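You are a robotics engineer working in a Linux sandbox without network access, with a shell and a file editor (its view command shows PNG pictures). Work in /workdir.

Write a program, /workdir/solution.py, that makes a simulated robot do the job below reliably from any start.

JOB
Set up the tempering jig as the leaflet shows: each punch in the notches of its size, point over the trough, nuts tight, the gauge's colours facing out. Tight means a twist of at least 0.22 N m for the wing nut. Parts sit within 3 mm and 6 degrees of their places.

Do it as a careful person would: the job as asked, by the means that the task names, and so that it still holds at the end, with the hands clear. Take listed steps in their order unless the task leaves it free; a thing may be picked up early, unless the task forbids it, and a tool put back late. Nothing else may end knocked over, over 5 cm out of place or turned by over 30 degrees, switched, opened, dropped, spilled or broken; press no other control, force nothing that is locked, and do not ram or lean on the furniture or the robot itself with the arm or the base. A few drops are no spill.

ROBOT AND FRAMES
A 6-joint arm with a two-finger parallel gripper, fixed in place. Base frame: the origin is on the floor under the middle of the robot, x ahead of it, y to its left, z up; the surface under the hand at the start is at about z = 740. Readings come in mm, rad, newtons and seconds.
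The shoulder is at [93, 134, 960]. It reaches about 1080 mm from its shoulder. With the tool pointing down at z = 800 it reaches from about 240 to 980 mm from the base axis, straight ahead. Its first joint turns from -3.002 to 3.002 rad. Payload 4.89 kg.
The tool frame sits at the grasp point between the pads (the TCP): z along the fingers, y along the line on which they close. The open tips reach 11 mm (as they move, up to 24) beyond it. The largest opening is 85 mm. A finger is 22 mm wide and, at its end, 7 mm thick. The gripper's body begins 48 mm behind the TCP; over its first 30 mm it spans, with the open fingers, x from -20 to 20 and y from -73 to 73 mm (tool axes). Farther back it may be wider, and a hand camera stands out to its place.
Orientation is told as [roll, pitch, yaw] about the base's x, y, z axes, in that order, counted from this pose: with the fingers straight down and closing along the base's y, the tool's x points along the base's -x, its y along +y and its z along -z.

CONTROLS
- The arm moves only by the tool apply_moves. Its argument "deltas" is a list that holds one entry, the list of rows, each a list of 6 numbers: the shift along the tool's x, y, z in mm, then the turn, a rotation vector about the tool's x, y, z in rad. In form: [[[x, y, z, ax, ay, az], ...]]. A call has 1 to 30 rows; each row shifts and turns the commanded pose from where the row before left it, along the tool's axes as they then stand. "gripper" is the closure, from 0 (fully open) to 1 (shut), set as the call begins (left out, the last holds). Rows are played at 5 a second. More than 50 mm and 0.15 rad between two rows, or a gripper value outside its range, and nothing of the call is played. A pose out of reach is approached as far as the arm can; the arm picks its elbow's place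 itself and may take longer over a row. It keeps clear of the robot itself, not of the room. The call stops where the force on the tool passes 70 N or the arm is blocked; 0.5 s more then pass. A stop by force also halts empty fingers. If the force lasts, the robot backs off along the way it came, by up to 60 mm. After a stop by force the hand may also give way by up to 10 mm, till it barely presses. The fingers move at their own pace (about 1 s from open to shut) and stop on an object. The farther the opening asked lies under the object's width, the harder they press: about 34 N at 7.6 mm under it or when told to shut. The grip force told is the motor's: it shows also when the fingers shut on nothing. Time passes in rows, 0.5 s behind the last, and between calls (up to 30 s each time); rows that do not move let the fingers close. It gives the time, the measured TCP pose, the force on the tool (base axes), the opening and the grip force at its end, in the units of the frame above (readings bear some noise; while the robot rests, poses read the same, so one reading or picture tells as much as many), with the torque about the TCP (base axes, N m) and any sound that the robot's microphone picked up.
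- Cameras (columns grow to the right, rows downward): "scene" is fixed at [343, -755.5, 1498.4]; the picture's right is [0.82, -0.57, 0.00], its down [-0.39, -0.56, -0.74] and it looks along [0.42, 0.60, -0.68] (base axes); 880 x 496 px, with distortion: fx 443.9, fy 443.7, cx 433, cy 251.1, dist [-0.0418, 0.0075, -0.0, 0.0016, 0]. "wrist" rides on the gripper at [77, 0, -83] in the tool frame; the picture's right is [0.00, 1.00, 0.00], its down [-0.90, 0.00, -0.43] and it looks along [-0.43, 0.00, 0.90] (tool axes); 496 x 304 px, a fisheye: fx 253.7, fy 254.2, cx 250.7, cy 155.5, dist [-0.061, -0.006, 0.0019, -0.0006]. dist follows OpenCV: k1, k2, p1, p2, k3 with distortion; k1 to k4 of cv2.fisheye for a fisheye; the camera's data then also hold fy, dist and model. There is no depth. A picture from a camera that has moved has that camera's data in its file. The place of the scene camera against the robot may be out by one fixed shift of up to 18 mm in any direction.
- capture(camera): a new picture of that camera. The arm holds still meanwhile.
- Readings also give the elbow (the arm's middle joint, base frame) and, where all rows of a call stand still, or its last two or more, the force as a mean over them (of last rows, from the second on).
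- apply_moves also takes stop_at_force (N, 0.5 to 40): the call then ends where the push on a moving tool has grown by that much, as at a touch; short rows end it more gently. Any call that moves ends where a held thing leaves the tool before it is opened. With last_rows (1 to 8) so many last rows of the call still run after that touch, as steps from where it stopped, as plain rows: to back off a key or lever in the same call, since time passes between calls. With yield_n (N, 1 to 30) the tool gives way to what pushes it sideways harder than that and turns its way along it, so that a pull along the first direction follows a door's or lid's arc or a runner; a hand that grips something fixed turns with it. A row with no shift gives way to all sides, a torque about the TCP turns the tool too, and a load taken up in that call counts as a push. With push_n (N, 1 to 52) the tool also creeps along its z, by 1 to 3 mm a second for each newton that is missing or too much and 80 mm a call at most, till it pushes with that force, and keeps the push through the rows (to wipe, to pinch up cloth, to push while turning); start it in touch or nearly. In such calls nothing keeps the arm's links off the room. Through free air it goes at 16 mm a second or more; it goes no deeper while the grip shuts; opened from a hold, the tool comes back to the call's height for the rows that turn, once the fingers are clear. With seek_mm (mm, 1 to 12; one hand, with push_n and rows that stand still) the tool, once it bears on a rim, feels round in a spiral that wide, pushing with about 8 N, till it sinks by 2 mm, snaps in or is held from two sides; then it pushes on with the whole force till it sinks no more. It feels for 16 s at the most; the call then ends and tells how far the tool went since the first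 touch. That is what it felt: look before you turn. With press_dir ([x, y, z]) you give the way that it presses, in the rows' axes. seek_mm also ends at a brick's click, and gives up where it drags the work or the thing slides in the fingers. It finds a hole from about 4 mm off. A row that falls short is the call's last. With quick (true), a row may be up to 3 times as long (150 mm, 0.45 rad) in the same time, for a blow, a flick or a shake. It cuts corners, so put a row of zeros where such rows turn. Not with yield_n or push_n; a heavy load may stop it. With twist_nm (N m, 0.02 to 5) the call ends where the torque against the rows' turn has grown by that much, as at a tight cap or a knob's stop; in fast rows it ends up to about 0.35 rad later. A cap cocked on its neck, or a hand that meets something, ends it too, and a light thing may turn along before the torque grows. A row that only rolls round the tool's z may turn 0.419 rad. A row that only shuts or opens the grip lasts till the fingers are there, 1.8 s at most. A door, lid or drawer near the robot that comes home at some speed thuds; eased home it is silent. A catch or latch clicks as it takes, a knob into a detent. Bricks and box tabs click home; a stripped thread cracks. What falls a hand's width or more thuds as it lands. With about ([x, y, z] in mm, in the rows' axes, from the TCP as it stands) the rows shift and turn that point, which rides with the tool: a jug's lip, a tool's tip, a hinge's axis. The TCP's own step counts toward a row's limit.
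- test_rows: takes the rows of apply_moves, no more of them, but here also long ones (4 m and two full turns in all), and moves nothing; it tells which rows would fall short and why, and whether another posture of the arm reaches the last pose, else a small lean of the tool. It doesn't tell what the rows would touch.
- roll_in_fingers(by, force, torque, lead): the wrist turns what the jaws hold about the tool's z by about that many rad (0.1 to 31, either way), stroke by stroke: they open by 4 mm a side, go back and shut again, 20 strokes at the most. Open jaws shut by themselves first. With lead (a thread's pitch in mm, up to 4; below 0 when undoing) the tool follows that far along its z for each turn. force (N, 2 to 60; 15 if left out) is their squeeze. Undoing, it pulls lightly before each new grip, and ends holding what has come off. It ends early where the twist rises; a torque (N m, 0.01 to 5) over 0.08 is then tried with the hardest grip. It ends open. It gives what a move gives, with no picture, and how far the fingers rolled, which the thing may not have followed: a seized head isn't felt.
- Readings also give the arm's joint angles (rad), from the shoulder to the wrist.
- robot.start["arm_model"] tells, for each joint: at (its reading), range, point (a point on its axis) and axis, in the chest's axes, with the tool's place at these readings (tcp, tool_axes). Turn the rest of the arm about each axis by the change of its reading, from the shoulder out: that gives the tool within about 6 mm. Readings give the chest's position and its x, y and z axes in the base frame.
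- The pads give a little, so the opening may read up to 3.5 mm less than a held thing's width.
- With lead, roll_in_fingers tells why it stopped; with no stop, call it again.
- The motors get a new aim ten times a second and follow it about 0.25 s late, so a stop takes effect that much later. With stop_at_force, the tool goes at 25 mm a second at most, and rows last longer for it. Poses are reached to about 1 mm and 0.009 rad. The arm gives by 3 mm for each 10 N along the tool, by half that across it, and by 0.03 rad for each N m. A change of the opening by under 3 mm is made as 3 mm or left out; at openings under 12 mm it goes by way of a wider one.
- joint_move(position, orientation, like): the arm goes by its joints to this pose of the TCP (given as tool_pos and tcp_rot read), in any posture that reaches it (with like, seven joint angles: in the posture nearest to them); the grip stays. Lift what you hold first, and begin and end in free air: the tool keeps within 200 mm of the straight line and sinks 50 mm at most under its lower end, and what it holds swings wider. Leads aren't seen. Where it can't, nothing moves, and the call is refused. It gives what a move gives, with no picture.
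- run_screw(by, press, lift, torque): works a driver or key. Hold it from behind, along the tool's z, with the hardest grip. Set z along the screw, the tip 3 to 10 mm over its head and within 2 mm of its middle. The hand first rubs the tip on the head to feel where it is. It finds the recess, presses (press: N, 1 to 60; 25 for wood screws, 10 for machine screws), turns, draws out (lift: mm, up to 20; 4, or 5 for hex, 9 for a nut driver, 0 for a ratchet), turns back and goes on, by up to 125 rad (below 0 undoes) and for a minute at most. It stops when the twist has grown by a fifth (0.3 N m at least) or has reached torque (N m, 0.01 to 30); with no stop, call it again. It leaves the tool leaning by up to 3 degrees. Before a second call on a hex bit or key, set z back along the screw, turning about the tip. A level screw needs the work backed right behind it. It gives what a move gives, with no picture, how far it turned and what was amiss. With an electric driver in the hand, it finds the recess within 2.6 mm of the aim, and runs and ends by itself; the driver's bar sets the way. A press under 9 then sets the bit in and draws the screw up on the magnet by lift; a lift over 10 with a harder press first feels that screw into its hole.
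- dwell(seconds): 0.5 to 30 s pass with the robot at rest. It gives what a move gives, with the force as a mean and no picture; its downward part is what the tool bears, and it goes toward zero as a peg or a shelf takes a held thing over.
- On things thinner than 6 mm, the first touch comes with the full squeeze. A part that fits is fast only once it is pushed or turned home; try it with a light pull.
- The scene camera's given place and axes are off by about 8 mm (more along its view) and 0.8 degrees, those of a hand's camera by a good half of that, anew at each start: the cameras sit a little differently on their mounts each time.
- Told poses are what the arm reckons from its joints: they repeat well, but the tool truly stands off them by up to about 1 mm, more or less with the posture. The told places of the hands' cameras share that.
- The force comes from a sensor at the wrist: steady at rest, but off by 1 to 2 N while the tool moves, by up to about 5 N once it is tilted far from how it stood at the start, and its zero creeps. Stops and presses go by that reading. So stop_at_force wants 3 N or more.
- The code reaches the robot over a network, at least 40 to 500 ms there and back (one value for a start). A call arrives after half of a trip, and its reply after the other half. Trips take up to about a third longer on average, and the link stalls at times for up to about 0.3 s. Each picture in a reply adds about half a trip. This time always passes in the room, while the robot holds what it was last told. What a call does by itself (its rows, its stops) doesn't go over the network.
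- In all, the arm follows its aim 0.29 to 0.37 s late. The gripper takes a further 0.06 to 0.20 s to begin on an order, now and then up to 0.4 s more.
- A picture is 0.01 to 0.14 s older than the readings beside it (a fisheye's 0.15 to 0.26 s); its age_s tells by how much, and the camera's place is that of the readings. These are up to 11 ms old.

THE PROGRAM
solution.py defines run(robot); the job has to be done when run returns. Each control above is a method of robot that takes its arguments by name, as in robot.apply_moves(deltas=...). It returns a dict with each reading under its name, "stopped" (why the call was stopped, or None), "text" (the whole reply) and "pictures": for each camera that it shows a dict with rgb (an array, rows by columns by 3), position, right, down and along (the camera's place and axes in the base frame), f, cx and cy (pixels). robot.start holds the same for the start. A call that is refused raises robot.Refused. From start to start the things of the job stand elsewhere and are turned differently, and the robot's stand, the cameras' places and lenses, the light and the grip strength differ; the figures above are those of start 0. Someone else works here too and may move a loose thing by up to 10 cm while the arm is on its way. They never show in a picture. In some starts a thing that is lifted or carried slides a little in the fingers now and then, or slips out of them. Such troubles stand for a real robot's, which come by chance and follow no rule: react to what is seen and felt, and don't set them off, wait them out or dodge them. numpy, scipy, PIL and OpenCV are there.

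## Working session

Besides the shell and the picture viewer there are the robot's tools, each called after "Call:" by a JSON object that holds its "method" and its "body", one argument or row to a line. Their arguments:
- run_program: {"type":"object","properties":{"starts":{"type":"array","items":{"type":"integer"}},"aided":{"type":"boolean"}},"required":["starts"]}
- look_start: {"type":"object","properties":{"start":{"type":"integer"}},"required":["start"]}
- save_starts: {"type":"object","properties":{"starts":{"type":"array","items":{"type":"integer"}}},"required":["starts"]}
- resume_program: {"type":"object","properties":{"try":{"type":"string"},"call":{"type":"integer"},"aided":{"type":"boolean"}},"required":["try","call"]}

Start 0 reads:
time_s: 0.0
tool_pos: [561.0, 13.4, 1052.2]
tcp_rot: [-0.001, -0.002, 0.0]
wrist_force: [0.0, 0.0, 0.0]
torque: [0.0, 0.0, 0.0]
gripper_width: 85.2
grasp_force: 0.0
joint angles: [-0.243, 0.003, 0.0, 1.803, 1.808, 1.573, -0.243]
elbow: [63.1, 7.1, 1385.1]
chest position: [0.0, -0.1, 960.2]
chest axes: [[1.0, 0.0, 0.0], [0.0, 1.0, 0.0], [0.0, 0.0, 1.0]]
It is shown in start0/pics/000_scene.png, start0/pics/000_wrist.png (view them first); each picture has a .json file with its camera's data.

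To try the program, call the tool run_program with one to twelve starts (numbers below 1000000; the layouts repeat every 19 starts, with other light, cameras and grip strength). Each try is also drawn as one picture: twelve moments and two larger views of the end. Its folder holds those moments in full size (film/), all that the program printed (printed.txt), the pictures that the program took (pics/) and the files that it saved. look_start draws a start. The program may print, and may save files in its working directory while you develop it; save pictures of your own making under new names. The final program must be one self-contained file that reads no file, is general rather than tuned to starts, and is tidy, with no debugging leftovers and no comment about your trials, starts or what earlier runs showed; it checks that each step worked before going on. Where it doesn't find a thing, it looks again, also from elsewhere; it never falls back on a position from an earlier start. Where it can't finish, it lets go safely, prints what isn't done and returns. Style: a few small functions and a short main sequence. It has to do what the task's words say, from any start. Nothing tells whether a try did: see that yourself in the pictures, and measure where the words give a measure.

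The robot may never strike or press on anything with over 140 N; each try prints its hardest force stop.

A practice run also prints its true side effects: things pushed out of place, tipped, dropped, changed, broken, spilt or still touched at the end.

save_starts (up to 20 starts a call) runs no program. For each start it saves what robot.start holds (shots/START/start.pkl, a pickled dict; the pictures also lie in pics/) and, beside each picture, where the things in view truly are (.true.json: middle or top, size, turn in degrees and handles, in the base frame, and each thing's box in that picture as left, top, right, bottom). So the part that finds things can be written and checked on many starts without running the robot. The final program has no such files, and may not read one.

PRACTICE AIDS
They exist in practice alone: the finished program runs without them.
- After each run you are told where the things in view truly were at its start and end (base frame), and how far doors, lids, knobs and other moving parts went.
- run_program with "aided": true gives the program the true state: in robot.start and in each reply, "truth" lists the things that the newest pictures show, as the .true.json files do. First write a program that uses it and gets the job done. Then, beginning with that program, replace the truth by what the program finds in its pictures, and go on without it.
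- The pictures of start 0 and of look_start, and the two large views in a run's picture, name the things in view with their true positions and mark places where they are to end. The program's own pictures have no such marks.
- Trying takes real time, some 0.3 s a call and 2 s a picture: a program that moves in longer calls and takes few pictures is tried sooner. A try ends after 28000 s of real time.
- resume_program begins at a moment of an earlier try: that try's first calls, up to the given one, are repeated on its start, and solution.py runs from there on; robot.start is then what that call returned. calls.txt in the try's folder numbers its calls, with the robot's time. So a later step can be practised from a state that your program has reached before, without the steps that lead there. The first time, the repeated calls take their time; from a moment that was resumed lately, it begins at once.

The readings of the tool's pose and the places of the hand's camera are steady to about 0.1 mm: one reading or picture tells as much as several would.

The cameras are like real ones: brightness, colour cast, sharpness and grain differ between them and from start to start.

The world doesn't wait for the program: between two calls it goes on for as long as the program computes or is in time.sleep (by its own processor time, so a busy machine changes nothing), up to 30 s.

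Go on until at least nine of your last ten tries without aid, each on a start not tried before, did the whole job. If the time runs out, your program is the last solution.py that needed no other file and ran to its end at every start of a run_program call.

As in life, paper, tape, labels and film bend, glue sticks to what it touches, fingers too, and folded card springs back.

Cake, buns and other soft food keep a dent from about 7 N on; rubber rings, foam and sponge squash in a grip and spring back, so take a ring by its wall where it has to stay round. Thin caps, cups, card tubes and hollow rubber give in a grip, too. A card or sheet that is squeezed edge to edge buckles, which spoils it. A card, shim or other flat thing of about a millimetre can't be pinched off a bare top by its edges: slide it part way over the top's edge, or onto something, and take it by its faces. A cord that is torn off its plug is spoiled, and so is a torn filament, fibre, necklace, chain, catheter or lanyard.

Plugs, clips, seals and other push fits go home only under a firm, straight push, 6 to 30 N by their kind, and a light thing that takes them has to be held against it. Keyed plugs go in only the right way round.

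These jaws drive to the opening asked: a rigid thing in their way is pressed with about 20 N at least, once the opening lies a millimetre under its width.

```bash
cd /workdir; ls -laR . | head -50; cat start0/pics/*.json; nproc; free -g; python3 -V; pip list 2>/dev/null
```

```text
.:
total 16
drwxr-xr-x  4 agent agent 4096 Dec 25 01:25 .
drwxr-xr-x 22 root  root  4096 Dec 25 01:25 ..
drwxr-xr-x  2 agent agent 4096 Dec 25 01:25 pics
drwxr-xr-x  3 agent agent 4096 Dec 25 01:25 start0

./pics:
total 8
drwxr-xr-x 2 agent agent 4096 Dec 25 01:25 .
drwxr-xr-x 4 agent agent 4096 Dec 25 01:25 ..

./start0:
total 12
drwxr-xr-x 3 agent agent 4096 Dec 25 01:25 .
drwxr-xr-x 4 agent agent 4096 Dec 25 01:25 ..
drwxr-xr-x 2 agent agent 4096 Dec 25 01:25 pics

./start0/pics:
total 832
drwxr-xr-x 2 agent agent   4096 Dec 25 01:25 .
drwxr-xr-x 3 agent agent   4096 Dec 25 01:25 ..
-rw-r--r-- 1 agent agent    272 Jan  1  1970 000_scene.json
-rw-r--r-- 1 agent agent 607111 Jan  1  1970 000_scene.png
-rw-r--r-- 1 agent agent    267 Jan  1  1970 000_wrist.json
-rw-r--r-- 1 agent agent 223746 Jan  1  1970 000_wrist.png
{"position": [343.0, -755.5, 1498.4], "right": [0.821, -0.5709, 0.0], "down": [-0.3862, -0.5555, -0.7364], "along": [0.4204, 0.6046, -0.6766], "f": 443.9, "cx": 433.0, "cy": 251.1, "fy": 443.7, "dist": [-0.0418, 0.0075, -0.0, 0.0016, 0], "model": "radial", "age_s": 0.127}{"position": [484.1, 14.1, 1136.0], "right": [-0.0, 1.0, -0.0003], "down": [0.9018, 0.0001, 0.4321], "along": [0.4321, -0.0002, -0.9018], "f": 253.7, "cx": 250.7, "cy": 155.5, "fy": 254.2, "dist": [-0.061, -0.006, 0.0019, -0.0006], "model": "fisheye", "age_s": 0.172}2
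               total        used        free      shared  buff/cache   available
Mem:               3           0           3           0           0           3
Swap:              0           0           0
Python 3.13.15
```

View /workdir/start0/pics/000_scene.png

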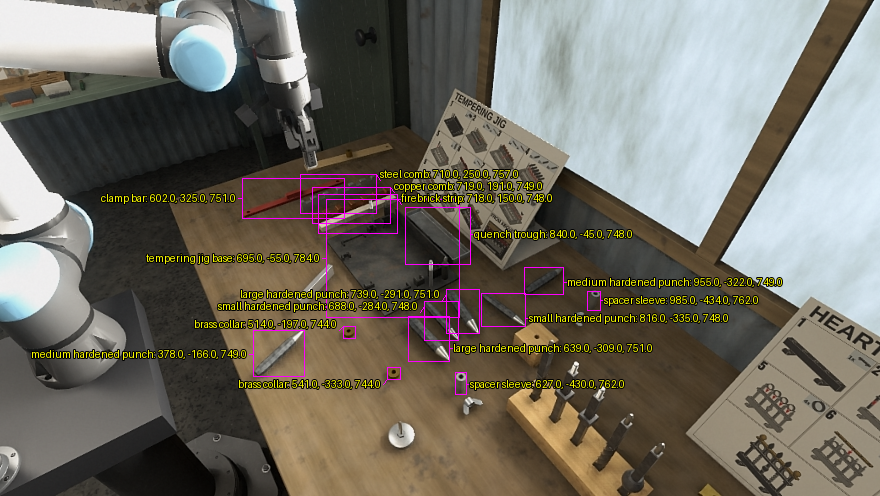

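View /workdir/start0/pics/000_wrist.png

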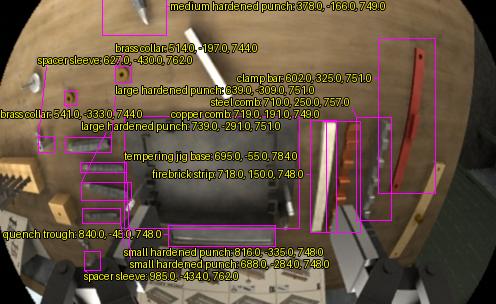

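Call:
{"method": "save_starts", "body": {
  "starts": [0,1,2,3,4,5,6,7,8,9,10,11,12,13,14,15,16,17,18]
}}

```text
shots/0: start.pkl, pics/000_scene.true.json, pics/000_wrist.true.json
shots/1: start.pkl, pics/000_scene.true.json, pics/000_wrist.true.json
shots/2: start.pkl, pics/000_scene.true.json, pics/000_wrist.true.json
shots/3: start.pkl, pics/000_scene.true.json, pics/000_wrist.true.json
shots/4: start.pkl, pics/000_scene.true.json, pics/000_wrist.true.json
shots/5: start.pkl, pics/000_scene.true.json, pics/000_wrist.true.json
shots/6: start.pkl, pics/000_scene.true.json, pics/000_wrist.true.json
shots/7: start.pkl, pics/000_scene.true.json, pics/000_wrist.true.json
shots/8: start.pkl, pics/000_scene.true.json, pics/000_wrist.true.json
shots/9: start.pkl, pics/000_scene.true.json, pics/000_wrist.true.json
shots/10: start.pkl, pics/000_scene.true.json, pics/000_wrist.true.json
shots/11: start.pkl, pics/000_scene.true.json, pics/000_wrist.true.json
shots/12: start.pkl, pics/000_scene.true.json, pics/000_wrist.true.json
shots/13: start.pkl, pics/000_scene.true.json, pics/000_wrist.true.json
shots/14: start.pkl, pics/000_scene.true.json, pics/000_wrist.true.json
shots/15: start.pkl, pics/000_scene.true.json, pics/000_wrist.true.json
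shots/16: start.pkl, pics/000_scene.true.json, pics/000_wrist.true.json
shots/17: start.pkl, pics/000_scene.true.json, pics/000_wrist.true.json
shots/18: start.pkl, pics/000_scene.true.json, pics/000_wrist.true.json
```

Call:
{"method": "look_start", "body": {
  "start": 1
}}

```text
time_s: 0.0
tool_pos: [550.6, -274.4, 1007.8]
tcp_rot: [0.0, 0.0, 0.0]
wrist_force: [0.0, 0.0, 0.0]
torque: [0.0, 0.0, 0.0]
gripper_width: 85.1
grasp_force: 0.1
joint angles: [-0.75, 0.178, 0.0, 1.726, 1.904, 1.571, -0.75]
elbow: [120.0, -45.9, 1378.1]
chest position: [0.0, -0.0, 959.9]
chest axes: [[1.0, 0.0, 0.0], [0.0, 1.0, 0.0], [0.0, 0.0, 1.0]]
pictures: runs/002_start1/pics/000_scene.png, runs/002_start1/pics/000_wrist.png
```

```bash
cd /workdir; ls -R shots/0 runs; python3 -c "
import json,pickle
for c in ['scene','wrist']:
    d=json.load(open(f'shots/0/pics/000_{c}.true.json'))
    print(type(d))
    if isinstance(d,dict):
        for k,v in d.items(): print(k,v)
    else:
        for v in d: print(v)
s=pickle.load(open('shots/0/start.pkl','rb'))
for k,v in s.items():
    if k!='pictures': print(k,':',v)
print({c:{k:v for k,v in p.items() if k!='rgb'} for c,p in s['pictures'].items()})
"; python3 -c "
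import cv2,scipy,numpy,PIL;print(cv2.__version__,scipy.__version__,numpy.__version__,PIL.__version__)
import pkgutil;print([m.name for m in pkgutil.iter_modules() if 'site-packages' in str(m.module_finder)])"; which gcc g++ cc
```

```text
runs:
002_start1

runs/002_start1:
pics

runs/002_start1/pics:
000_scene.json
000_scene.png
000_wrist.json
000_wrist.png

shots/0:
pics
start.pkl

shots/0/pics:
000_scene.json
000_scene.png
000_scene.true.json
000_wrist.json
000_wrist.png
000_wrist.true.json
<class 'dict'>
time_s 0.0
things [{'name': 'tempering jig base', 'centre': [695.0, -55.0, 784.0], 'size': [300.0, 200.0, 89.0], 'yaw': -90.0, 'tilt': 0, 'foot_top_z': [740.0, 829.0], 'box': [326, 199, 459, 317]}, {'name': 'firebrick strip', 'centre': [718.0, 150.0, 748.0], 'size': [230.0, 20.0, 16.0], 'yaw': 1.0, 'tilt': 0, 'foot_top_z': [740.0, 756.0], 'box': [318, 194, 397, 233]}, {'name': 'copper comb', 'centre': [719.0, 191.0, 749.0], 'size': [230.0, 20.0, 19.0], 'yaw': -1.0, 'tilt': 0, 'foot_top_z': [740.0, 759.0], 'box': [312, 187, 390, 223]}, {'name': 'steel comb', 'centre': [710.0, 250.0, 757.0], 'size': [230.0, 11.0, 35.0], 'yaw': 0.0, 'tilt': 0, 'foot_top_z': [740.0, 775.0], 'box': [300, 174, 376, 213]}, {'name': 'quench trough', 'centre': [840.0, -45.0, 748.0], 'size': [220.0, 54.0, 17.0], 'yaw': -90.0, 'tilt': 0, 'foot_top_z': [740.0, 757.0], 'box': [405, 207, 470, 264]}, {'name': 'small hardened punch', 'centre': [816.0, -335.0, 748.0], 'size': [120.0, 16.0, 16.0], 'yaw': -82.0, 'tilt': 0, 'foot_top_z': [740.0, 756.0], 'box': [481, 293, 525, 326]}, {'name': 'medium hardened punch', 'centre': [378.0, -166.0, 749.0], 'size': [125.0, 19.0, 19.0], 'yaw': 22.0, 'tilt': 0, 'foot_top_z': [740.0, 759.0], 'box': [253, 330, 304, 376]}, {'name': 'large hardened punch', 'centre':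 [739.0, -291.0, 751.0], 'size': [130.0, 22.0, 22.0], 'yaw': -98.0, 'tilt': 0, 'foot_top_z': [740.0, 762.0], 'box': [446, 289, 479, 333]}, {'name': 'large hardened punch', 'centre': [639.0, -309.0, 751.0], 'size': [130.0, 22.0, 22.0], 'yaw': -86.0, 'tilt': 0, 'foot_top_z': [740.0, 762.0], 'box': [408, 316, 449, 361]}, {'name': 'medium hardened punch', 'centre': [955.0, -322.0, 749.0], 'size': [125.0, 19.0, 19.0], 'yaw': 3.0, 'tilt': 0, 'foot_top_z': [740.0, 759.0], 'box': [524, 267, 563, 294]}, {'name': 'small hardened punch', 'centre': [688.0, -284.0, 748.0], 'size': [120.0, 16.0, 16.0], 'yaw': -90.0, 'tilt': 0, 'foot_top_z': [740.0, 756.0], 'box': [424, 301, 458, 340]}, {'name': 'clamp bar', 'centre': [602.0, 325.0, 751.0], 'size': [300.0, 22.0, 22.0], 'yaw': 179.0, 'tilt': 0, 'foot_top_z': [740.0, 762.0], 'box': [242, 178, 344, 218]}, {'name': 'spacer sleeve', 'centre': [985.0, -434.0, 762.0], 'size': [18.0, 18.0, 43.0], 'yaw': 98.0, 'tilt': 0, 'foot_top_z': [740.0, 783.0], 'box': [587, 291, 600, 310]}, {'name': 'brass collar', 'centre': [541.0, -333.0, 744.0], 'size': [23.0, 23.0, 9.0], 'yaw': 109.0, 'tilt': 0, 'foot_top_z': [740.0, 749.0], 'box': [387, 367, 400, 379]}, {'name': 'spacer sleeve', 'centre': [627.0, -430.0, 762.0], 'size': [18.0, 18.0, 43.0], 'yaw': 41.0, 'tilt': 0, 'foot_top_z': [740.0, 783.0], 'box': [455, 372, 466, 394]}, {'name': 'brass collar', 'centre': [514.0, -197.0, 744.0], 'size': [23.0, 23.0, 9.0], 'yaw': 161.0, 'tilt': 0, 'foot_top_z': [740.0, 749.0], 'box': [343, 326, 355, 338]}]
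<class 'dict'>
time_s 0.0
things [{'name': 'tempering jig base', 'centre': [695.0, -55.0, 784.0], 'size': [300.0, 200.0, 89.0], 'yaw': -90.0, 'tilt': 0, 'foot_top_z': [740.0, 829.0], 'box': [124, 116, 299, 228]}, {'name': 'firebrick strip', 'centre': [718.0, 150.0, 748.0], 'size': [230.0, 20.0, 16.0], 'yaw': 1.0, 'tilt': 0, 'foot_top_z': [740.0, 756.0], 'box': [310, 120, 336, 232]}, {'name': 'copper comb', 'centre': [719.0, 191.0, 749.0], 'size': [230.0, 20.0, 19.0], 'yaw': -1.0, 'tilt': 0, 'foot_top_z': [740.0, 759.0], 'box': [326, 121, 360, 232]}, {'name': 'steel comb', 'centre': [710.0, 250.0, 757.0], 'size': [230.0, 11.0, 35.0], 'yaw': 0.0, 'tilt': 0, 'foot_top_z': [740.0, 775.0], 'box': [356, 117, 391, 220]}, {'name': 'quench trough', 'centre': [840.0, -45.0, 748.0], 'size': [220.0, 54.0, 17.0], 'yaw': -90.0, 'tilt': 0, 'foot_top_z': [740.0, 757.0], 'box': [168, 225, 275, 246]}, {'name': 'small hardened punch', 'centre': [816.0, -335.0, 748.0], 'size': [120.0, 16.0, 16.0], 'yaw': -82.0, 'tilt': 0, 'foot_top_z': [740.0, 756.0], 'box': [82, 208, 120, 223]}, {'name': 'medium hardened punch', 'centre': [378.0, -166.0, 749.0], 'size': [125.0, 19.0, 19.0], 'yaw': 22.0, 'tilt': 0, 'foot_top_z': [740.0, 759.0], 'box': [102, -42, 166, 35]}, {'name': 'large hardened punch', 'centre': [739.0, -291.0, 751.0], 'size': [130.0, 22.0, 22.0], 'yaw': -98.0, 'tilt': 0, 'foot_top_z': [740.0, 762.0], 'box': [81, 182, 131, 200]}, {'name': 'large hardened punch', 'centre': [639.0, -309.0, 751.0], 'size': [130.0, 22.0, 22.0], 'yaw': -86.0, 'tilt': 0, 'foot_top_z': [740.0, 762.0], 'box': [65, 137, 111, 152]}, {'name': 'medium hardened punch', 'centre': [955.0, -322.0, 749.0], 'size': [125.0, 19.0, 19.0], 'yaw': 3.0, 'tilt': 0, 'foot_top_z': [740.0, 759.0]}, {'name': 'small hardened punch',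 'centre': [688.0, -284.0, 748.0], 'size': [120.0, 16.0, 16.0], 'yaw': -90.0, 'tilt': 0, 'foot_top_z': [740.0, 756.0], 'box': [80, 162, 126, 172]}, {'name': 'clamp bar', 'centre': [602.0, 325.0, 751.0], 'size': [300.0, 22.0, 22.0], 'yaw': 179.0, 'tilt': 0, 'foot_top_z': [740.0, 762.0], 'box': [378, 38, 435, 193]}, {'name': 'spacer sleeve', 'centre': [985.0, -434.0, 762.0], 'size': [18.0, 18.0, 43.0], 'yaw': 98.0, 'tilt': 0, 'foot_top_z': [740.0, 783.0], 'box': [84, 251, 100, 270]}, {'name': 'brass collar', 'centre': [541.0, -333.0, 744.0], 'size': [23.0, 23.0, 9.0], 'yaw': 109.0, 'tilt': 0, 'foot_top_z': [740.0, 749.0], 'box': [64, 91, 76, 105]}, {'name': 'spacer sleeve', 'centre': [627.0, -430.0, 762.0], 'size': [18.0, 18.0, 43.0], 'yaw': 41.0, 'tilt': 0, 'foot_top_z': [740.0, 783.0], 'box': [38, 136, 54, 152]}, {'name': 'brass collar', 'centre': [514.0, -197.0, 744.0], 'size': [23.0, 23.0, 9.0], 'yaw': 161.0, 'tilt': 0, 'foot_top_z': [740.0, 749.0], 'box': [115, 66, 131, 82]}]
stopped : None
text : time_s: 0.0
tool_pos: [561.0, 13.4, 1052.2]
tcp_rot: [-0.001, -0.002, 0.0]
wrist_force: [0.0, 0.0, 0.0]
torque: [0.0, 0.0, 0.0]
gripper_width: 85.2
grasp_force: 0.0
joint angles: [-0.243, 0.003, 0.0, 1.803, 1.808, 1.573, -0.243]
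elbow: [63.1, 7.1, 1385.1]
chest position: [0.0, -0.1, 960.2]
chest axes: [[1.0, 0.0, 0.0], [0.0, 1.0, 0.0], [0.0, 0.0, 1.0]]
time_s : 0.0
tool_pos : [561.0, 13.4, 1052.2]
tcp_rot : [-0.001, -0.002, 0.0]
wrist_force : [0.0, 0.0, 0.0]
torque : [0.0, 0.0, 0.0]
gripper_width : 85.2
grasp_force : 0.0
joint angles : [-0.243, 0.003, 0.0, 1.803, 1.808, 1.573, -0.243]
elbow : [63.1, 7.1, 1385.1]
chest position : [0.0, -0.1, 960.2]
chest axes : [[1.0, 0.0, 0.0], [0.0, 1.0, 0.0], [0.0, 0.0, 1.0]]
arm_model : {'at': [-0.24295, 0.00279, 0.0, 1.80258, 1.80799, 1.57254, -0.2433], 'range': [[-2.96706, 2.96706], [-1.65806, 1.95477], [0.0, 0.0], [0.03491, 2.86234], [-1.15192, 4.76475], [-2.96706, 2.96706], [-3.05433, 3.05433]], 'point': [[60.0, 0.0, 0.0], [93.2, 133.9, 0.0], [93.2, 133.9, 0.0], [62.9, 6.5, 425.0], [432.9, -85.2, 333.9], [463.5, 38.1, 333.9], [560.8, 13.8, 234.1]], 'axis': [[0.0, 0.0, 1.0], [0.2406, 0.9706, 0.0], [0.0, 0.0, 0.0], [0.2406, 0.9706, 0.0], [-0.2406, -0.9706, 0.0], [-0.9706, 0.2406, -0.0026], [0.0021, -0.0023, -1.0]], 'slides': [False, False, False, False, False, False, False], 'tcp': [561.1, 13.4, 92.1], 'tool_axes': [[-1.0, -0.0003, -0.0021], [-0.0003, 1.0, -0.0023], [0.0021, -0.0023, -1.0]]}
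{'scene': {'position': array([ 343. , -755.5, 1498.4]), 'right': array([ 0.821 , -0.5709,  0.    ]), 'down': array([-0.3862, -0.5555, -0.7364]), 'along': array([ 0.4204,  0.6046, -0.6766]), 'f': 443.9, 'cx': 433.0, 'cy': 251.1, 'fy': 443.7, 'dist': array([-0.0418,  0.0075, -0.    ,  0.0016,  0.    ]), 'model': 'radial', 'age_s': 0.127}, 'wrist': {'position': array([ 484.1,   14.1, 1136. ]), 'right': array([-0.e+00,  1.e+00, -3.e-04]), 'down': array([9.018e-01, 1.000e-04, 4.321e-01]), 'along': array([ 4.321e-01, -2.000e-04, -9.018e-01]), 'f': 253.7, 'cx': 250.7, 'cy': 155.5, 'fy': 254.2, 'dist': array([-0.061 , -0.006 ,  0.0019, -0.0006]), 'model': 'fisheye', 'age_s': 0.172}}
4.12.0 1.16.1 2.3.5 12.3.0
['OpenGL', 'PIL', 'absl', 'etils', 'fsspec', 'glfw', 'importlib_resources', 'mujoco', 'numpy', 'scipy', 'typing_extensions', 'zipp']which: no gcc in (/usr/local/sbin:/usr/local/bin:/usr/sbin:/usr/bin:/sbin:/bin)
which: no g++ in (/usr/local/sbin:/usr/local/bin:/usr/sbin:/usr/bin:/sbin:/bin)
which: no cc in (/usr/local/sbin:/usr/local/bin:/usr/sbin:/usr/bin:/sbin:/bin)
```

View /workdir/runs/002_start1/pics/000_scene.png

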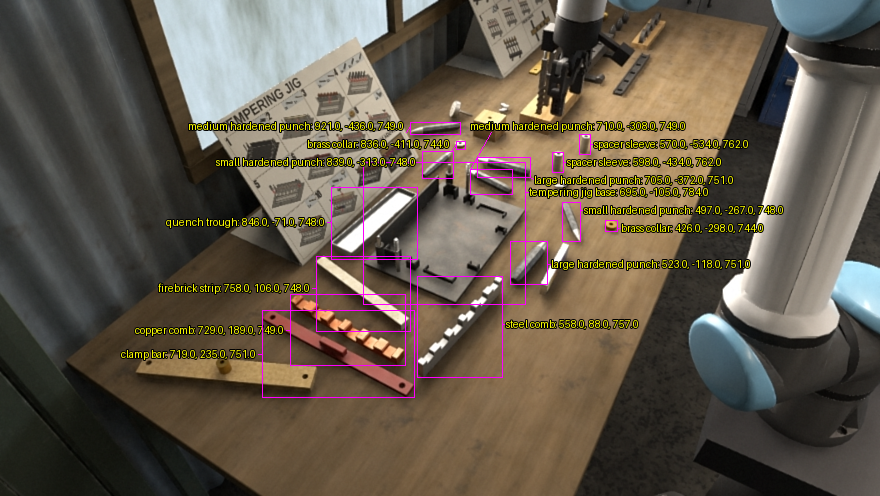

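View /workdir/shots/0/pics/000_scene.png

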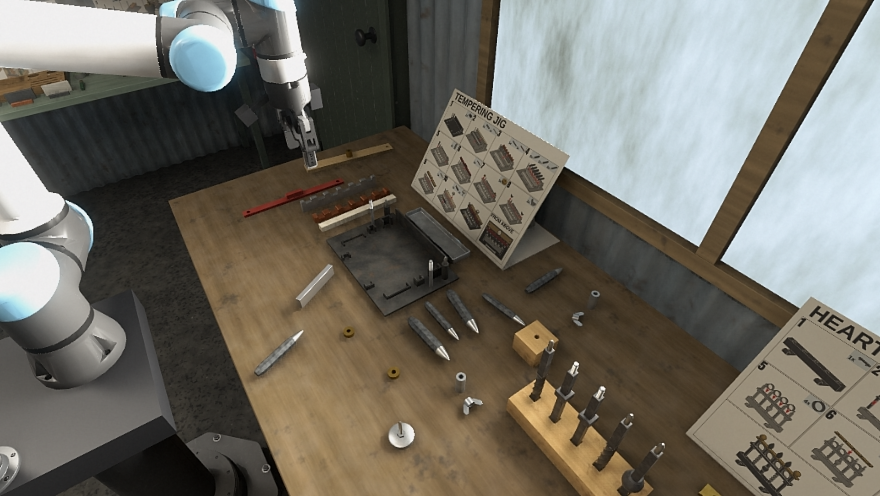

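```bash
cd /workdir; mkdir -p tmp; cat > montage.py <<'E'
import sys,cv2,numpy as np
def montage(files,out,cols=2,scale=1.0,labels=None):
    ims=[cv2.imread(f) if isinstance(f,str) else f for f in files]
    ims=[cv2.resize(i,None,fx=scale,fy=scale,interpolation=cv2.INTER_CUBIC if scale>1 else cv2.INTER_AREA) for i in ims]
    h=max(i.shape[0] for i in ims);w=max(i.shape[1] for i in ims)
    rows=(len(ims)+cols-1)//cols
    M=np.zeros((rows*h,cols*w,3),np.uint8)
    for k,i in enumerate(ims):
        r,c=divmod(k,cols);M[r*h:r*h+i.shape[0],c*w:c*w+i.shape[1]]=i
        l=labels[k] if labels else (files[k][-28:] if isinstance(files[k],str) else str(k))
        cv2.putText(M,str(l),(c*w+4,r*h+14),0,0.45,(0,255,255),1)
    cv2.imwrite(out,M)
if __name__=='__main__':
    montage(sys.argv[4:],sys.argv[1],int(sys.argv[2]),float(sys.argv[3]))
E
python3 montage.py tmp/m1.png 2 1 shots/{1,2,3,4,5,6}/pics/000_scene.png
python3 montage.py tmp/m2.png 2 1 shots/{7,8,9,10,11,12}/pics/000_scene.png
python3 montage.py tmp/m3.png 2 1 shots/{13,14,15,16,17,18}/pics/000_scene.png
python3 - <<'E'
import json,pickle
for s in range(19):
    d=json.load(open(f'shots/{s}/pics/000_scene.true.json'))
    st=pickle.load(open(f'shots/{s}/start.pkl','rb'))
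    print(s,st['tool_pos'],st['chest position'],st['arm_model']['point'][1],st['pictures']['scene']['position'],st['pictures']['scene']['rgb'].shape,st['pictures']['wrist']['rgb'].shape,st['pictures']['wrist']['f'], st['pictures']['wrist']['model'])
    print('   ',[(t['name'].split()[0][:3]+t['name'].split()[-1][:3],*[int(x) for x in t['centre']],int(t['yaw']),t['tilt']) for t in d['things']])
E
```

```text
0 [561.0, 13.4, 1052.2] [0.0, -0.1, 960.2] [93.2, 133.9, 0.0] [ 343.  -755.5 1498.4] (496, 880, 3) (304, 496, 3) 253.7 fisheye
    [('tembas', 695, -55, 784, -90, 0), ('firstr', 718, 150, 748, 1, 0), ('copcom', 719, 191, 749, -1, 0), ('stecom', 710, 250, 757, 0, 0), ('quetro', 840, -45, 748, -90, 0), ('smapun', 816, -335, 748, -82, 0), ('medpun', 378, -166, 749, 22, 0), ('larpun', 739, -291, 751, -98, 0), ('larpun', 639, -309, 751, -86, 0), ('medpun', 955, -322, 749, 3, 0), ('smapun', 688, -284, 748, -90, 0), ('clabar', 602, 325, 751, 179, 0), ('spasle', 985, -434, 762, 98, 0), ('bracol', 541, -333, 744, 109, 0), ('spasle', 627, -430, 762, 41, 0), ('bracol', 514, -197, 744, 161, 0)]
1 [550.6, -274.4, 1007.8] [0.0, -0.0, 959.9] [154.1, 100.9, 0.0] [ 274.8  656.1 1523.7] (496, 880, 3) (304, 496, 3) 253.7 fisheye
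    [('tembas', 695, -105, 784, -90, 0), ('firstr', 758, 106, 748, -12, 0), ('copcom', 729, 189, 749, -2, 0), ('stecom', 558, 88, 757, 84, 0), ('quetro', 846, -71, 748, -93, 0), ('smapun', 839, -313, 748, -94, 0), ('medpun', 710, -308, 749, -12, 0), ('larpun', 705, -372, 751, 4, 0), ('larpun', 523, -118, 751, -95, 0), ('medpun', 921, -436, 749, 42, 0), ('smapun', 497, -267, 748, 125, 0), ('clabar', 719, 235, 751, -1, 0), ('spasle', 598, -434, 762, -174, 0), ('bracol', 836, -411, 744, -17, 0), ('spasle', 570, -534, 762, -122, 0), ('bracol', 426, -298, 744, -79, 0)]
2 [484.4, -211.4, 1102.8] [0.1, 0.1, 960.2] [154.0, 101.1, 0.0] [ 164.1  824.7 1930.4] (496, 880, 3) (304, 496, 3) 253.7 fisheye
    [('tembas', 595, -5, 784, -90, 0), ('firstr', 510, 199, 748, -3, 0), ('copcom', 681, 271, 749, 3, 0), ('stecom', 616, 337, 757, 5, 0), ('quetro', 740, 37, 748, -90, 0), ('smapun', 642, -282, 748, -81, 0), ('medpun', 854, -327, 749, -10, 0), ('larpun', 286, -72, 751, 170, 0), ('larpun', 559, -262, 751, -91, 0), ('medpun', 712, -258, 749, -105, 0), ('smapun', 463, -57, 748, 95, 0), ('clabar', 682, 405, 751, -173, 0), ('spasle', 625, -377, 762, -134, 0), ('bracol', 463, -161, 744, 123, 0), ('spasle', 458, -502, 762, -16, 0), ('bracol', 521, -392, 744, 166, 0)]
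3 [642.6, -40.7, 1032.8] [0.2, -0.1, 960.1] [101.0, 131.8, 0.0] [ 323.9 -772.4 1674.7] (496, 880, 3) (304, 496, 3) 253.7 fisheye
    [('tembas', 695, -105, 784, -90, 0), ('firstr', 618, 100, 748, 175, 0), ('copcom', 803, 151, 749, 1, 0), ('stecom', 682, 193, 757, 2, 0), ('quetro', 842, -62, 748, -92, 0), ('smapun', 787, -304, 748, -168, 0), ('medpun', 511, -353, 749, 90, 0), ('larpun', 486, -165, 751, 138, 0), ('larpun', 463, -253, 751, -172, 0), ('medpun', 973, -522, 749, 30, 0), ('smapun', 678, -400, 748, -94, 0), ('clabar', 775, 254, 751, -10, 0), ('spasle', 536, -607, 762, 106, 0), ('bracol', 642, -492, 744, 105, 0), ('spasle', 776, -429, 762, 117, 0), ('bracol', 814, -357, 744, -136, 0)]
4 [520.5, 208.3, 1009.3] [-0.1, -0.0, 959.9] [38.5, 136.3, 0.0] [ 343.9 -836.1 1669.2] (496, 880, 3) (304, 496, 3) 253.7 fisheye
    [('tembas', 645, -205, 784, -90, 0), ('firstr', 565, -9, 748, -9, 0), ('copcom', 655, 64, 749, 4, 0), ('stecom', 610, 108, 757, 1, 0), ('quetro', 797, -209, 748, -93, 0), ('smapun', 744, -445, 748, -95, 0), ('medpun', 585, -478, 749, -4, 0), ('larpun', 603, -388, 751, -5, 0), ('larpun', 473, -251, 751, 59, 0), ('medpun', 788, -460, 749, -85, 0), ('smapun', 966, -508, 748, 66, 0), ('clabar', 689, 151, 751, -4, 0), ('spasle', 561, -680, 762, -173, 0), ('bracol', 534, -529, 744, 158, 0), ('spasle', 434, -396, 762, -5, 0), ('bracol', 675, -525, 744, 88, 0)]
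5 [564.8, -55.9, 1086.2] [0.1, -0.0, 960.0] [110.9, 128.3, 0.0] [ -108.3 -1011.3  1641.6] (496, 880, 3) (304, 496, 3) 253.7 fisheye
    [('tembas', 695, -155, 784, -90, 0), ('firstr', 746, 82, 748, 167, 0), ('copcom', 523, 13, 749, 87, 0), ('stecom', 690, 155, 757, -5, 0), ('quetro', 840, -145, 748, -90, 0), ('smapun', 790, -415, 748, 102, 0), ('medpun', 589, -458, 749, -96, 0), ('larpun', 709, -427, 751, -97, 0), ('larpun', 517, -636, 751, -137, 0), ('medpun', 841, -371, 749, -86, 0), ('smapun', 470, -195, 748, 140, 0), ('clabar', 690, 202, 751, -1, 0), ('spasle', 646, -334, 762, 76, 0), ('bracol', 540, -518, 744, -61, 0), ('spasle', 664, -509, 762, -12, 0), ('bracol', 655, -426, 744, 45, 0)]
6 [398.2, 172.3, 1066.9] [0.2, -0.0, 960.1] [44.8, 137.2, 0.0] [ 215.2 -590.7 1631.3] (496, 880, 3) (304, 496, 3) 253.7 fisheye
    [('tembas', 695, -5, 784, -90, 0), ('firstr', 679, 172, 748, 1, 0), ('copcom', 830, 489, 749, -6, 0), ('stecom', 706, 262, 757, 175, 0), ('quetro', 840, 5, 748, -90, 0), ('smapun', 797, -260, 748, -87, 0), ('medpun', 548, 36, 749, -95, 0), ('larpun', 722, -253, 751, -92, 0), ('larpun', 388, -376, 751, -178, 0), ('medpun', 907, -282, 749, -173, 0), ('smapun', 648, -268, 748, 60, 0), ('clabar', 773, 351, 751, 0, 0), ('spasle', 786, -505, 762, 98, 0), ('bracol', 510, -123, 744, -20, 0), ('spasle', 401, -217, 762, 136, 0), ('bracol', 527, -427, 744, -124, 0)]
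7 [526.1, 194.1, 1036.2] [-0.2, 0.0, 960.1] [42.7, 136.9, 0.0] [  91.7 -754.2 1490. ] (496, 880, 3) (304, 496, 3) 253.7 fisheye
    [('tembas', 645, -155, 784, -90, 0), ('firstr', 584, 35, 748, -2, 0), ('copcom', 562, 102, 749, 8, 0), ('stecom', 715, 181, 757, -16, 0), ('quetro', 794, -132, 748, -88, 0), ('smapun', 967, -425, 748, -25, 0), ('medpun', 395, -561, 749, -162, 0), ('larpun', 538, -397, 751, 87, 0), ('larpun', 584, -425, 751, -88, 0), ('medpun', 802, -387, 749, -93, 0), ('smapun', 657, -410, 748, 60, 0), ('clabar', 700, 366, 751, 174, 0), ('spasle', 437, -385, 762, -16, 0), ('bracol', 484, -335, 744, 6, 0), ('spasle', 744, -462, 762, 130, 0), ('bracol', 666, -504, 744, 124, 0)]
8 [586.9, 79.2, 1101.8] [0.1, -0.0, 960.1] [74.4, 137.2, 0.0] [ -53.6 -910.2 1817.5] (496, 880, 3) (304, 496, 3) 253.7 fisheye
    [('tembas', 595, -155, 784, -90, 0), ('firstr', 615, 35, 748, 5, 0), ('copcom', 633, 99, 749, -2, 0), ('stecom', 668, 146, 757, -2, 0), ('quetro', 740, -145, 748, -90, 0), ('smapun', 692, -410, 748, -88, 0), ('medpun', 396, -19, 749, 98, 0), ('larpun', 388, -577, 751, -167, 0), ('larpun', 422, -371, 751, 101, 0), ('medpun', 752, -346, 749, -91, 0), ('smapun', 545, -368, 748, -3, 0), ('clabar', 673, 203, 751, 4, 0), ('spasle', 548, -533, 762, 73, 0), ('bracol', 735, -470, 744, -3, 0), ('spasle', 860, -456, 762, -30, 0), ('bracol', 351, -449, 744, -24, 0)]
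9 [415.3, -486.2, 1101.8] [0.2, -0.0, 960.0] [186.8, 54.5, 0.0] [ -217.8 -1357.3  1940.1] (496, 880, 3) (304, 496, 3) 253.7 fisheye
    [('tembas', 595, -205, 784, -90, 0), ('firstr', 638, -2, 748, 9, 0), ('copcom', 563, 318, 749, -17, 0), ('stecom', 630, 76, 757, 2, 0), ('quetro', 737, -231, 748, -90, 0), ('smapun', 297, -249, 748, -179, 0), ('medpun', 513, -504, 749, 94, 0), ('larpun', 850, -544, 751, 104, 0), ('larpun', 670, -431, 751, 47, 0), ('medpun', 755, -455, 749, -88, 0), ('smapun', 419, -360, 748, -67, 0), ('clabar', 645, 146, 751, 1, 0), ('spasle', 582, -627, 762, 55, 0), ('bracol', 500, -612, 744, -90, 0), ('spasle', 470, -673, 762, 109, 0), ('bracol', 268, -564, 744, 116, 0)]
10 [546.1, 124.5, 1029.7] [0.1, 0.0, 960.1] [62.6, 138.0, 0.0] [ 166.5 -838.5 1549. ] (496, 880, 3) (304, 496, 3) 253.7 fisheye
    [('tembas', 695, -205, 784, -90, 0), ('firstr', 528, -19, 748, 85, 0), ('copcom', 745, 15, 749, -173, 0), ('stecom', 831, 80, 757, -9, 0), ('quetro', 840, -195, 748, -90, 0), ('smapun', 785, -447, 748, -92, 0), ('medpun', 458, -213, 749, 74, 0), ('larpun', 563, -449, 751, 86, 0), ('larpun', 379, -511, 751, -86, 0), ('medpun', 832, -447, 749, 88, 0), ('smapun', 667, -499, 748, 31, 0), ('clabar', 655, 135, 751, 2, 0), ('spasle', 506, -495, 762, -148, 0), ('bracol', 829, -685, 744, 91, 0), ('spasle', 617, -409, 762, 43, 0), ('bracol', 459, -652, 744, 88, 0)]
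11 [381.2, -460.3, 1058.2] [0.0, -0.1, 960.1] [188.8, 49.6, 0.0] [ 246.8  645.9 1497.3] (496, 880, 3) (304, 496, 3) 253.7 fisheye
    [('tembas', 645, -105, 784, -90, 0), ('firstr', 641, 86, 748, 5, 0), ('copcom', 682, 160, 749, 3, 0), ('stecom', 652, 211, 757, -1, 0), ('quetro', 790, -95, 748, -90, 0), ('smapun', 762, -380, 748, -84, 0), ('medpun', 439, -231, 749, 57, 0), ('larpun', 689, -360, 751, -89, 0), ('larpun', 584, -402, 751, -79, 0), ('medpun', 875, -386, 749, 128, 0), ('smapun', 641, -398, 748, -85, 0), ('clabar', 742, 256, 751, 0, 0), ('spasle', 847, -520, 762, 29, 0), ('bracol', 812, -285, 744, -84, 0), ('spasle', 486, -370, 762, 19, 0), ('bracol', 359, -358, 744, 90, 0)]
12 [319.1, -305.7, 1081.5] [0.1, 0.0, 960.0] [189.0, 49.0, 0.0] [ 262.7  380.1 1729. ] (496, 880, 3) (304, 496, 3) 253.7 fisheye
    [('tembas', 695, -55, 784, -90, 0), ('firstr', 667, 145, 748, -2, 0), ('copcom', 622, 422, 749, -171, 0), ('stecom', 645, 213, 757, -169, 0), ('quetro', 840, -45, 748, -90, 0), ('smapun', 611, -301, 748, -69, 0), ('medpun', 541, -345, 749, 95, 0), ('larpun', 741, -328, 751, -86, 0), ('larpun', 913, -462, 751, 7, 0), ('medpun', 937, -327, 749, -145, 0), ('smapun', 511, 45, 748, -171, 0), ('clabar', 738, 286, 751, -1, 0), ('spasle', 558, -459, 762, -106, 0), ('bracol', 543, -586, 744, -39, 0), ('spasle', 392, -376, 762, 61, 0), ('bracol', 552, -208, 744, -137, 0)]
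13 [560.0, 34.3, 1095.6] [-0.1, -0.1, 959.9] [87.8, 135.2, 0.0] [ 165.9 -845.2 1997.6] (496, 880, 3) (304, 496, 3) 253.7 fisheye
    [('tembas', 645, -155, 784, -90, 0), ('firstr', 503, 41, 748, 2, 0), ('copcom', 640, 88, 749, -4, 0), ('stecom', 668, 134, 757, -179, 0), ('quetro', 801, -157, 748, -87, 0), ('smapun', 742, -388, 748, -91, 0), ('medpun', 528, -430, 749, -84, 0), ('larpun', 656, -410, 751, -62, 0), ('larpun', 576, -391, 751, -95, 0), ('medpun', 794, -424, 749, 109, 0), ('smapun', 396, -227, 748, 167, 0), ('clabar', 688, 192, 751, -7, 0), ('spasle', 853, -655, 762, -150, 0), ('bracol', 533, -573, 744, 125, 0), ('spasle', 477, -421, 762, 134, 0), ('bracol', 414, -285, 744, -130, 0)]
14 [484.0, -196.1, 1074.2] [-0.1, -0.0, 960.0] [151.4, 103.4, 0.0] [ 344.   508.1 1672.2] (496, 880, 3) (304, 496, 3) 253.7 fisheye
    [('tembas', 645, -155, 784, -90, 0), ('firstr', 595, 43, 748, -6, 0), ('copcom', 713, 102, 749, 1, 0), ('stecom', 654, 143, 757, 4, 0), ('quetro', 796, -96, 748, -87, 0), ('smapun', 771, -416, 748, -110, 0), ('medpun', 561, -461, 749, -81, 0), ('larpun', 694, -420, 751, -81, 0), ('larpun', 505, -650, 751, -96, 0), ('medpun', 922, -452, 749, -46, 0), ('smapun', 421, -408, 748, 56, 0), ('clabar', 750, 195, 751, 2, 0), ('spasle', 368, -515, 762, 38, 0), ('bracol', 410, -180, 744, 80, 0), ('spasle', 831, -648, 762, 38, 0), ('bracol', 641, -338, 744, 45, 0)]
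15 [317.0, -308.4, 1079.3] [-0.1, 0.1, 959.8] [189.4, 47.9, 0.0] [ 232.8  508.7 1437.7] (496, 880, 3) (304, 496, 3) 253.7 fisheye
    [('tembas', 645, -155, 784, -90, 0), ('firstr', 618, 40, 748, -6, 0), ('copcom', 427, 48, 749, 99, 0), ('stecom', 727, 125, 757, 162, 0), ('quetro', 790, -131, 748, -91, 0), ('smapun', 493, -432, 748, -10, 0), ('medpun', 430, -153, 749, 114, 0), ('larpun', 689, -410, 751, -89, 0), ('larpun', 427, -290, 751, 152, 0), ('medpun', 931, -489, 749, 77, 0), ('smapun', 581, -380, 748, -4, 0), ('clabar', 679, 204, 751, -1, 0), ('spasle', 687, -533, 762, -39, 0), ('bracol', 802, -315, 744, -162, 0), ('spasle', 464, -644, 762, -69, 0), ('bracol', 842, -469, 744, -149, 0)]
16 [451.5, 306.0, 1066.9] [-0.0, -0.1, 960.0] [7.6, 127.7, 0.0] [ -15.8 -757.  1807.1] (496, 880, 3) (304, 496, 3) 253.7 fisheye
    [('tembas', 695, -55, 784, -90, 0), ('firstr', 726, 141, 748, 173, 0), ('copcom', 730, 198, 749, -3, 0), ('stecom', 707, 283, 757, -14, 0), ('quetro', 840, -45, 748, -90, 0), ('smapun', 794, -320, 748, -90, 0), ('medpun', 508, -285, 749, -95, 0), ('larpun', 436, -439, 751, -173, 0), ('larpun', 431, -211, 751, -115, 0), ('medpun', 845, -239, 749, -78, 0), ('smapun', 541, -101, 748, -104, 0), ('clabar', 765, 458, 751, -162, 0), ('spasle', 679, -306, 762, 139, 0), ('bracol', 914, -419, 744, 115, 0), ('spasle', 550, -421, 762, 70, 0), ('bracol', 617, -351, 744, -10, 0)]
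17 [515.8, -137.7, 1061.3] [0.0, -0.2, 959.9] [135.5, 115.5, 0.0] [  -66.7 -1046.2  1753.7] (496, 880, 3) (304, 496, 3) 253.7 fisheye
    [('tembas', 645, -105, 784, -90, 0), ('firstr', 685, 109, 748, 0, 0), ('copcom', 628, 158, 749, 3, 0), ('stecom', 674, 198, 757, 0, 0), ('quetro', 804, -69, 748, -89, 0), ('smapun', 777, -358, 748, -55, 0), ('medpun', 456, 61, 749, 61, 0), ('larpun', 659, -360, 751, -87, 0), ('larpun', 609, -369, 751, -88, 0), ('medpun', 901, -450, 749, -59, 0), ('smapun', 344, -415, 748, -27, 0), ('clabar', 656, 247, 751, -1, 0), ('spasle', 402, -569, 762, -26, 0), ('bracol', 842, -546, 744, 113, 0), ('spasle', 515, -352, 762, -154, 0), ('bracol', 468, -446, 744, 176, 0)]
18 [406.1, 172.3, 1077.3] [0.0, 0.1, 960.2] [45.2, 137.2, 0.0] [ 233.8 -905.5 1514.5] (496, 880, 3) (304, 496, 3) 253.7 fisheye
    [('tembas', 645, -105, 784, -90, 0), ('firstr', 666, 83, 748, 4, 0), ('copcom', 743, 151, 749, -7, 0), ('stecom', 415, 147, 757, -154, 0), ('quetro', 799, -92, 748, -90, 0), ('smapun', 737, -353, 748, -92, 0), ('medpun', 416, -185, 749, -78, 0), ('larpun', 679, -354, 751, -84, 0), ('larpun', 555, -350, 751, -81, 0), ('medpun', 805, -350, 749, -88, 0), ('smapun', 468, -516, 748, -109, 0), ('clabar', 640, 242, 751, 3, 0), ('spasle', 505, -277, 762, -109, 0), ('bracol', 792, -600, 744, 16, 0), ('spasle', 685, -501, 762, 32, 0), ('bracol', 391, -332, 744, 36, 0)]
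```

View /workdir/tmp/m1.png

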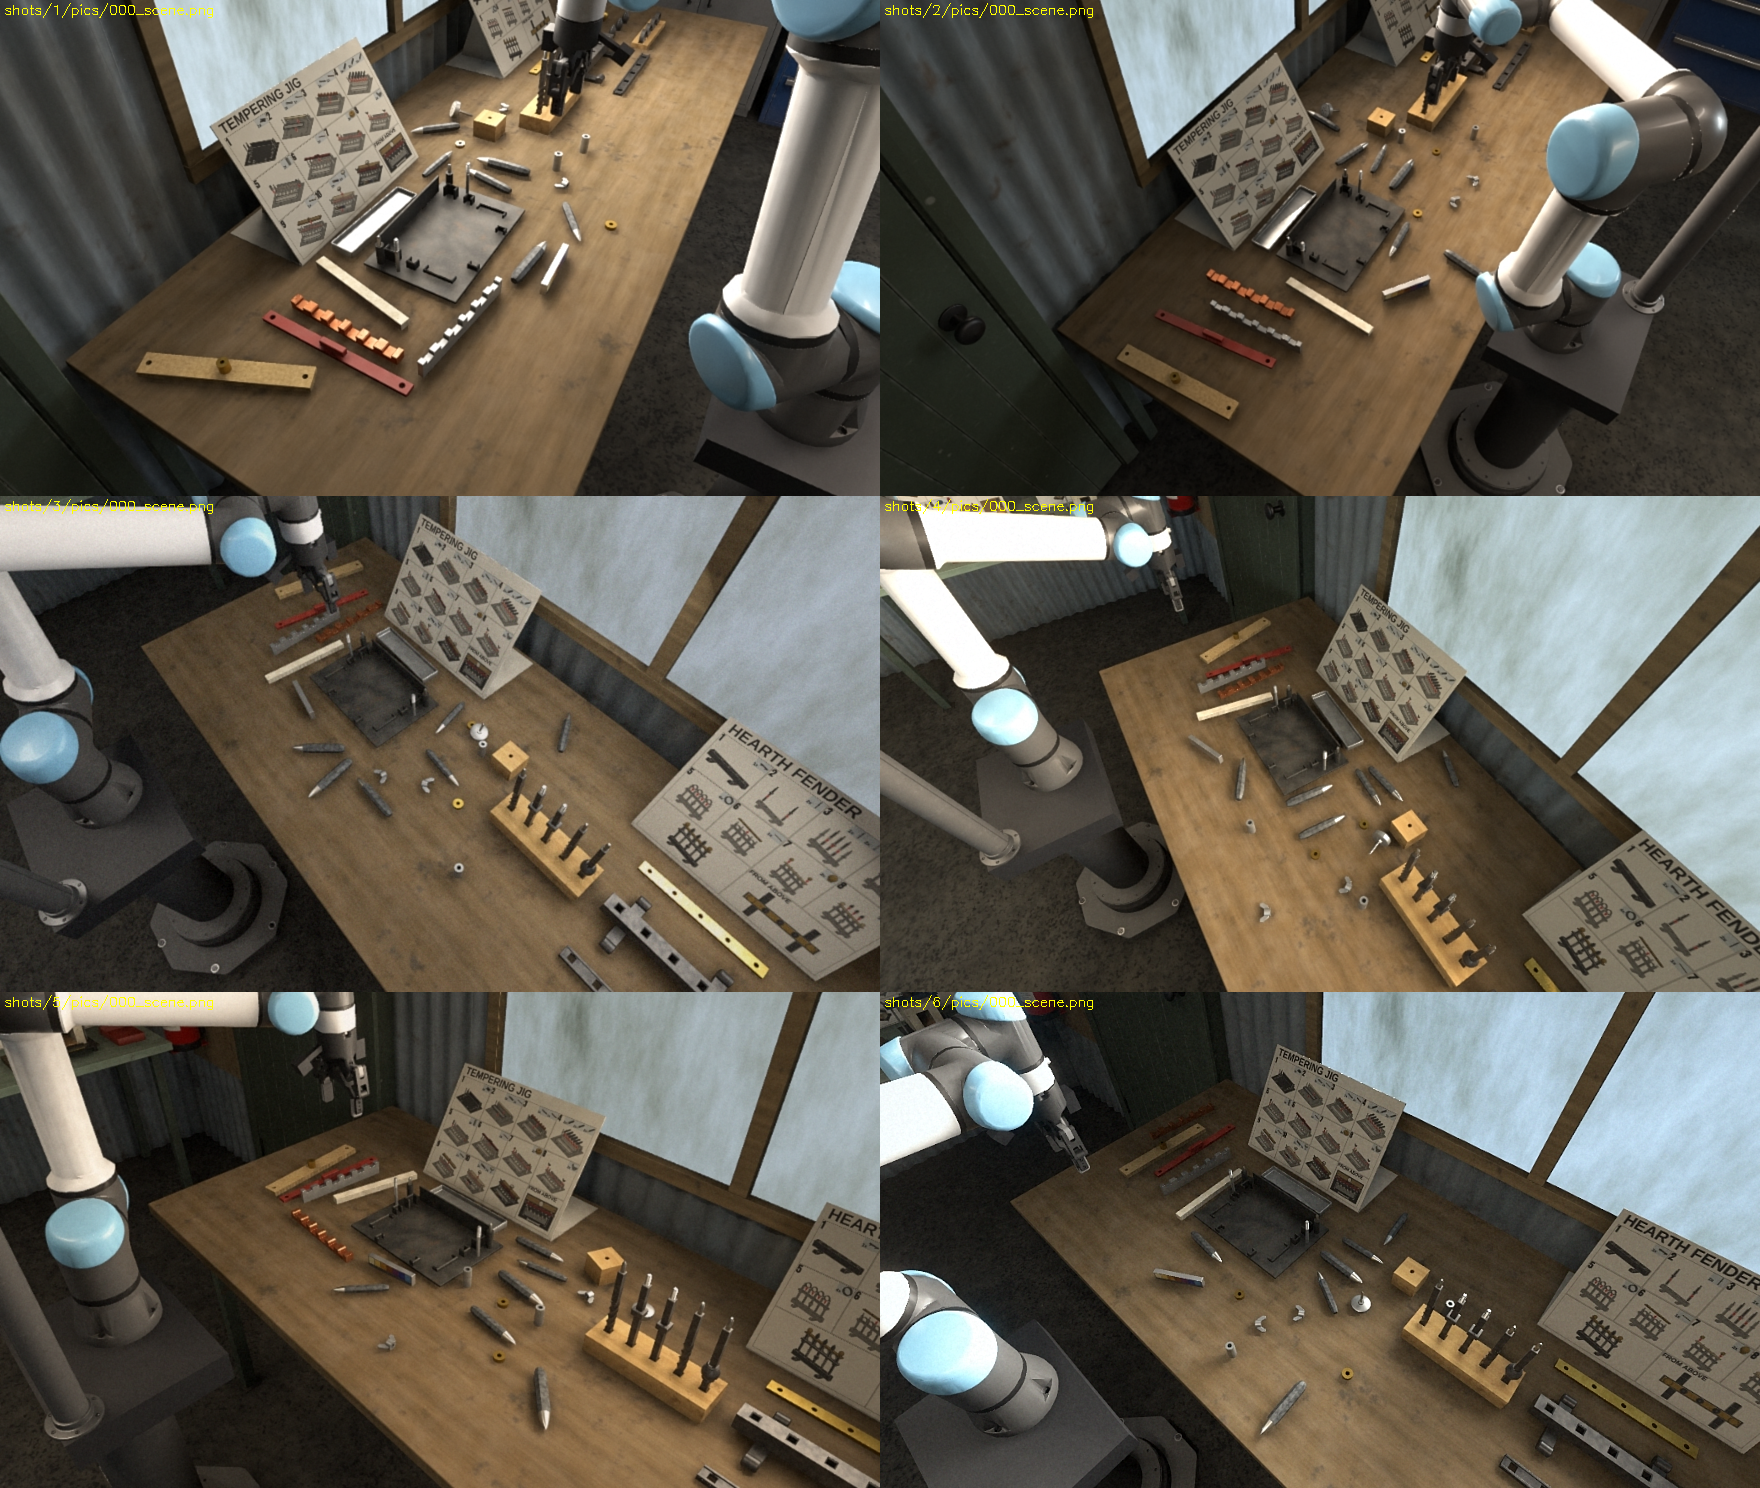

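```bash
cd /workdir; cat > geo.py <<'E'
import numpy as np, cv2, json
def rays(cam,uv):
    uv=np.asarray(uv,float).reshape(-1,1,2)
    K=np.array([[cam['f'],0,cam['cx']],[0,cam['fy'],cam['cy']],[0,0,1]])
    D=np.array(cam['dist'],float)
    if cam['model']=='fisheye': n=cv2.fisheye.undistortPoints(uv,K,D)
    else: n=cv2.undistortPoints(uv,K,D)
    n=n.reshape(-1,2)
    return n[:,:1]*np.array(cam['right'])+n[:,1:]*np.array(cam['down'])+np.array(cam['along'])
def on_plane(cam,uv,z):
    r=rays(cam,uv);p=np.array(cam['position'])
    return p+r*((z-p[2])/r[:,2])[:,None]
def project(cam,P):
    P=np.asarray(P,float)
    q=(P-np.array(cam['position']))@np.array([cam['right'],cam['down'],cam['along']]).T
    k=cam['dist']
    if cam['model']=='fisheye':
        r=np.hypot(q[...,0],q[...,1]);t=np.arctan2(r,q[...,2]);t2=t*t
        s=t*(1+t2*(k[0]+t2*(k[1]+t2*(k[2]+t2*k[3]))))/np.maximum(r,1e-9)
        x,y=q[...,0]*s,q[...,1]*s
    else:
        a,b=q[...,0]/q[...,2],q[...,1]/q[...,2];r2=a*a+b*b
        s=1+r2*(k[0]+r2*(k[1]+r2*k[4]))
        x=a*s+2*k[2]*a*b+k[3]*(r2+2*a*a);y=b*s+k[2]*(r2+2*b*b)+2*k[3]*a*b
    return np.stack([cam['f']*x+cam['cx'],cam['fy']*y+cam['cy']],-1)
E
python3 - <<'E'
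from geo import *
c=json.load(open('shots/0/pics/000_scene.json'))
B=on_plane(c,[(503,268),(411,187)],740);print(B)
for uv,b in zip([(569,155),(457,90)],B):
    r=rays(c,[uv])[0];p=np.array(c['position']);print(p+r*(b[1]-p[1])/r[1])
print(on_plane(c,[(169,201),(405,126),(560,243),(402,436),(472,405),(578,319),(315,286)],745))
print(on_plane(c,[(536,336)],790))
E
python3 - <<'E'
import cv2
i=cv2.imread('/workdir/shots/1/pics/000_scene.png')
cv2.imwrite('/workdir/tmp/a.png',cv2.resize(i[30:420,120:640],None,fx=3,fy=3,interpolation=cv2.INTER_CUBIC))
E
```

```text
[[ 919.00074378 -224.50445828  740.        ]
 [ 922.33567176  193.39480967  740.        ]]
[1074.02240772 -224.50445828  999.78956039]
[1083.35673912  193.39480967 1000.07187055]
[[ 301.84789567  534.94079419  745.        ]
 [1111.51050645  528.59644473  745.        ]
 [1096.06902531 -242.98687163  745.        ]
 [ 496.0200519  -440.87100632  745.        ]
 [ 632.06676357 -464.35975899  745.        ]
 [ 944.18048454 -438.74149682  745.        ]
 [ 517.99644445  -24.22929042  745.        ]]
[[ 808.29135895 -439.19971735  790.        ]]
```

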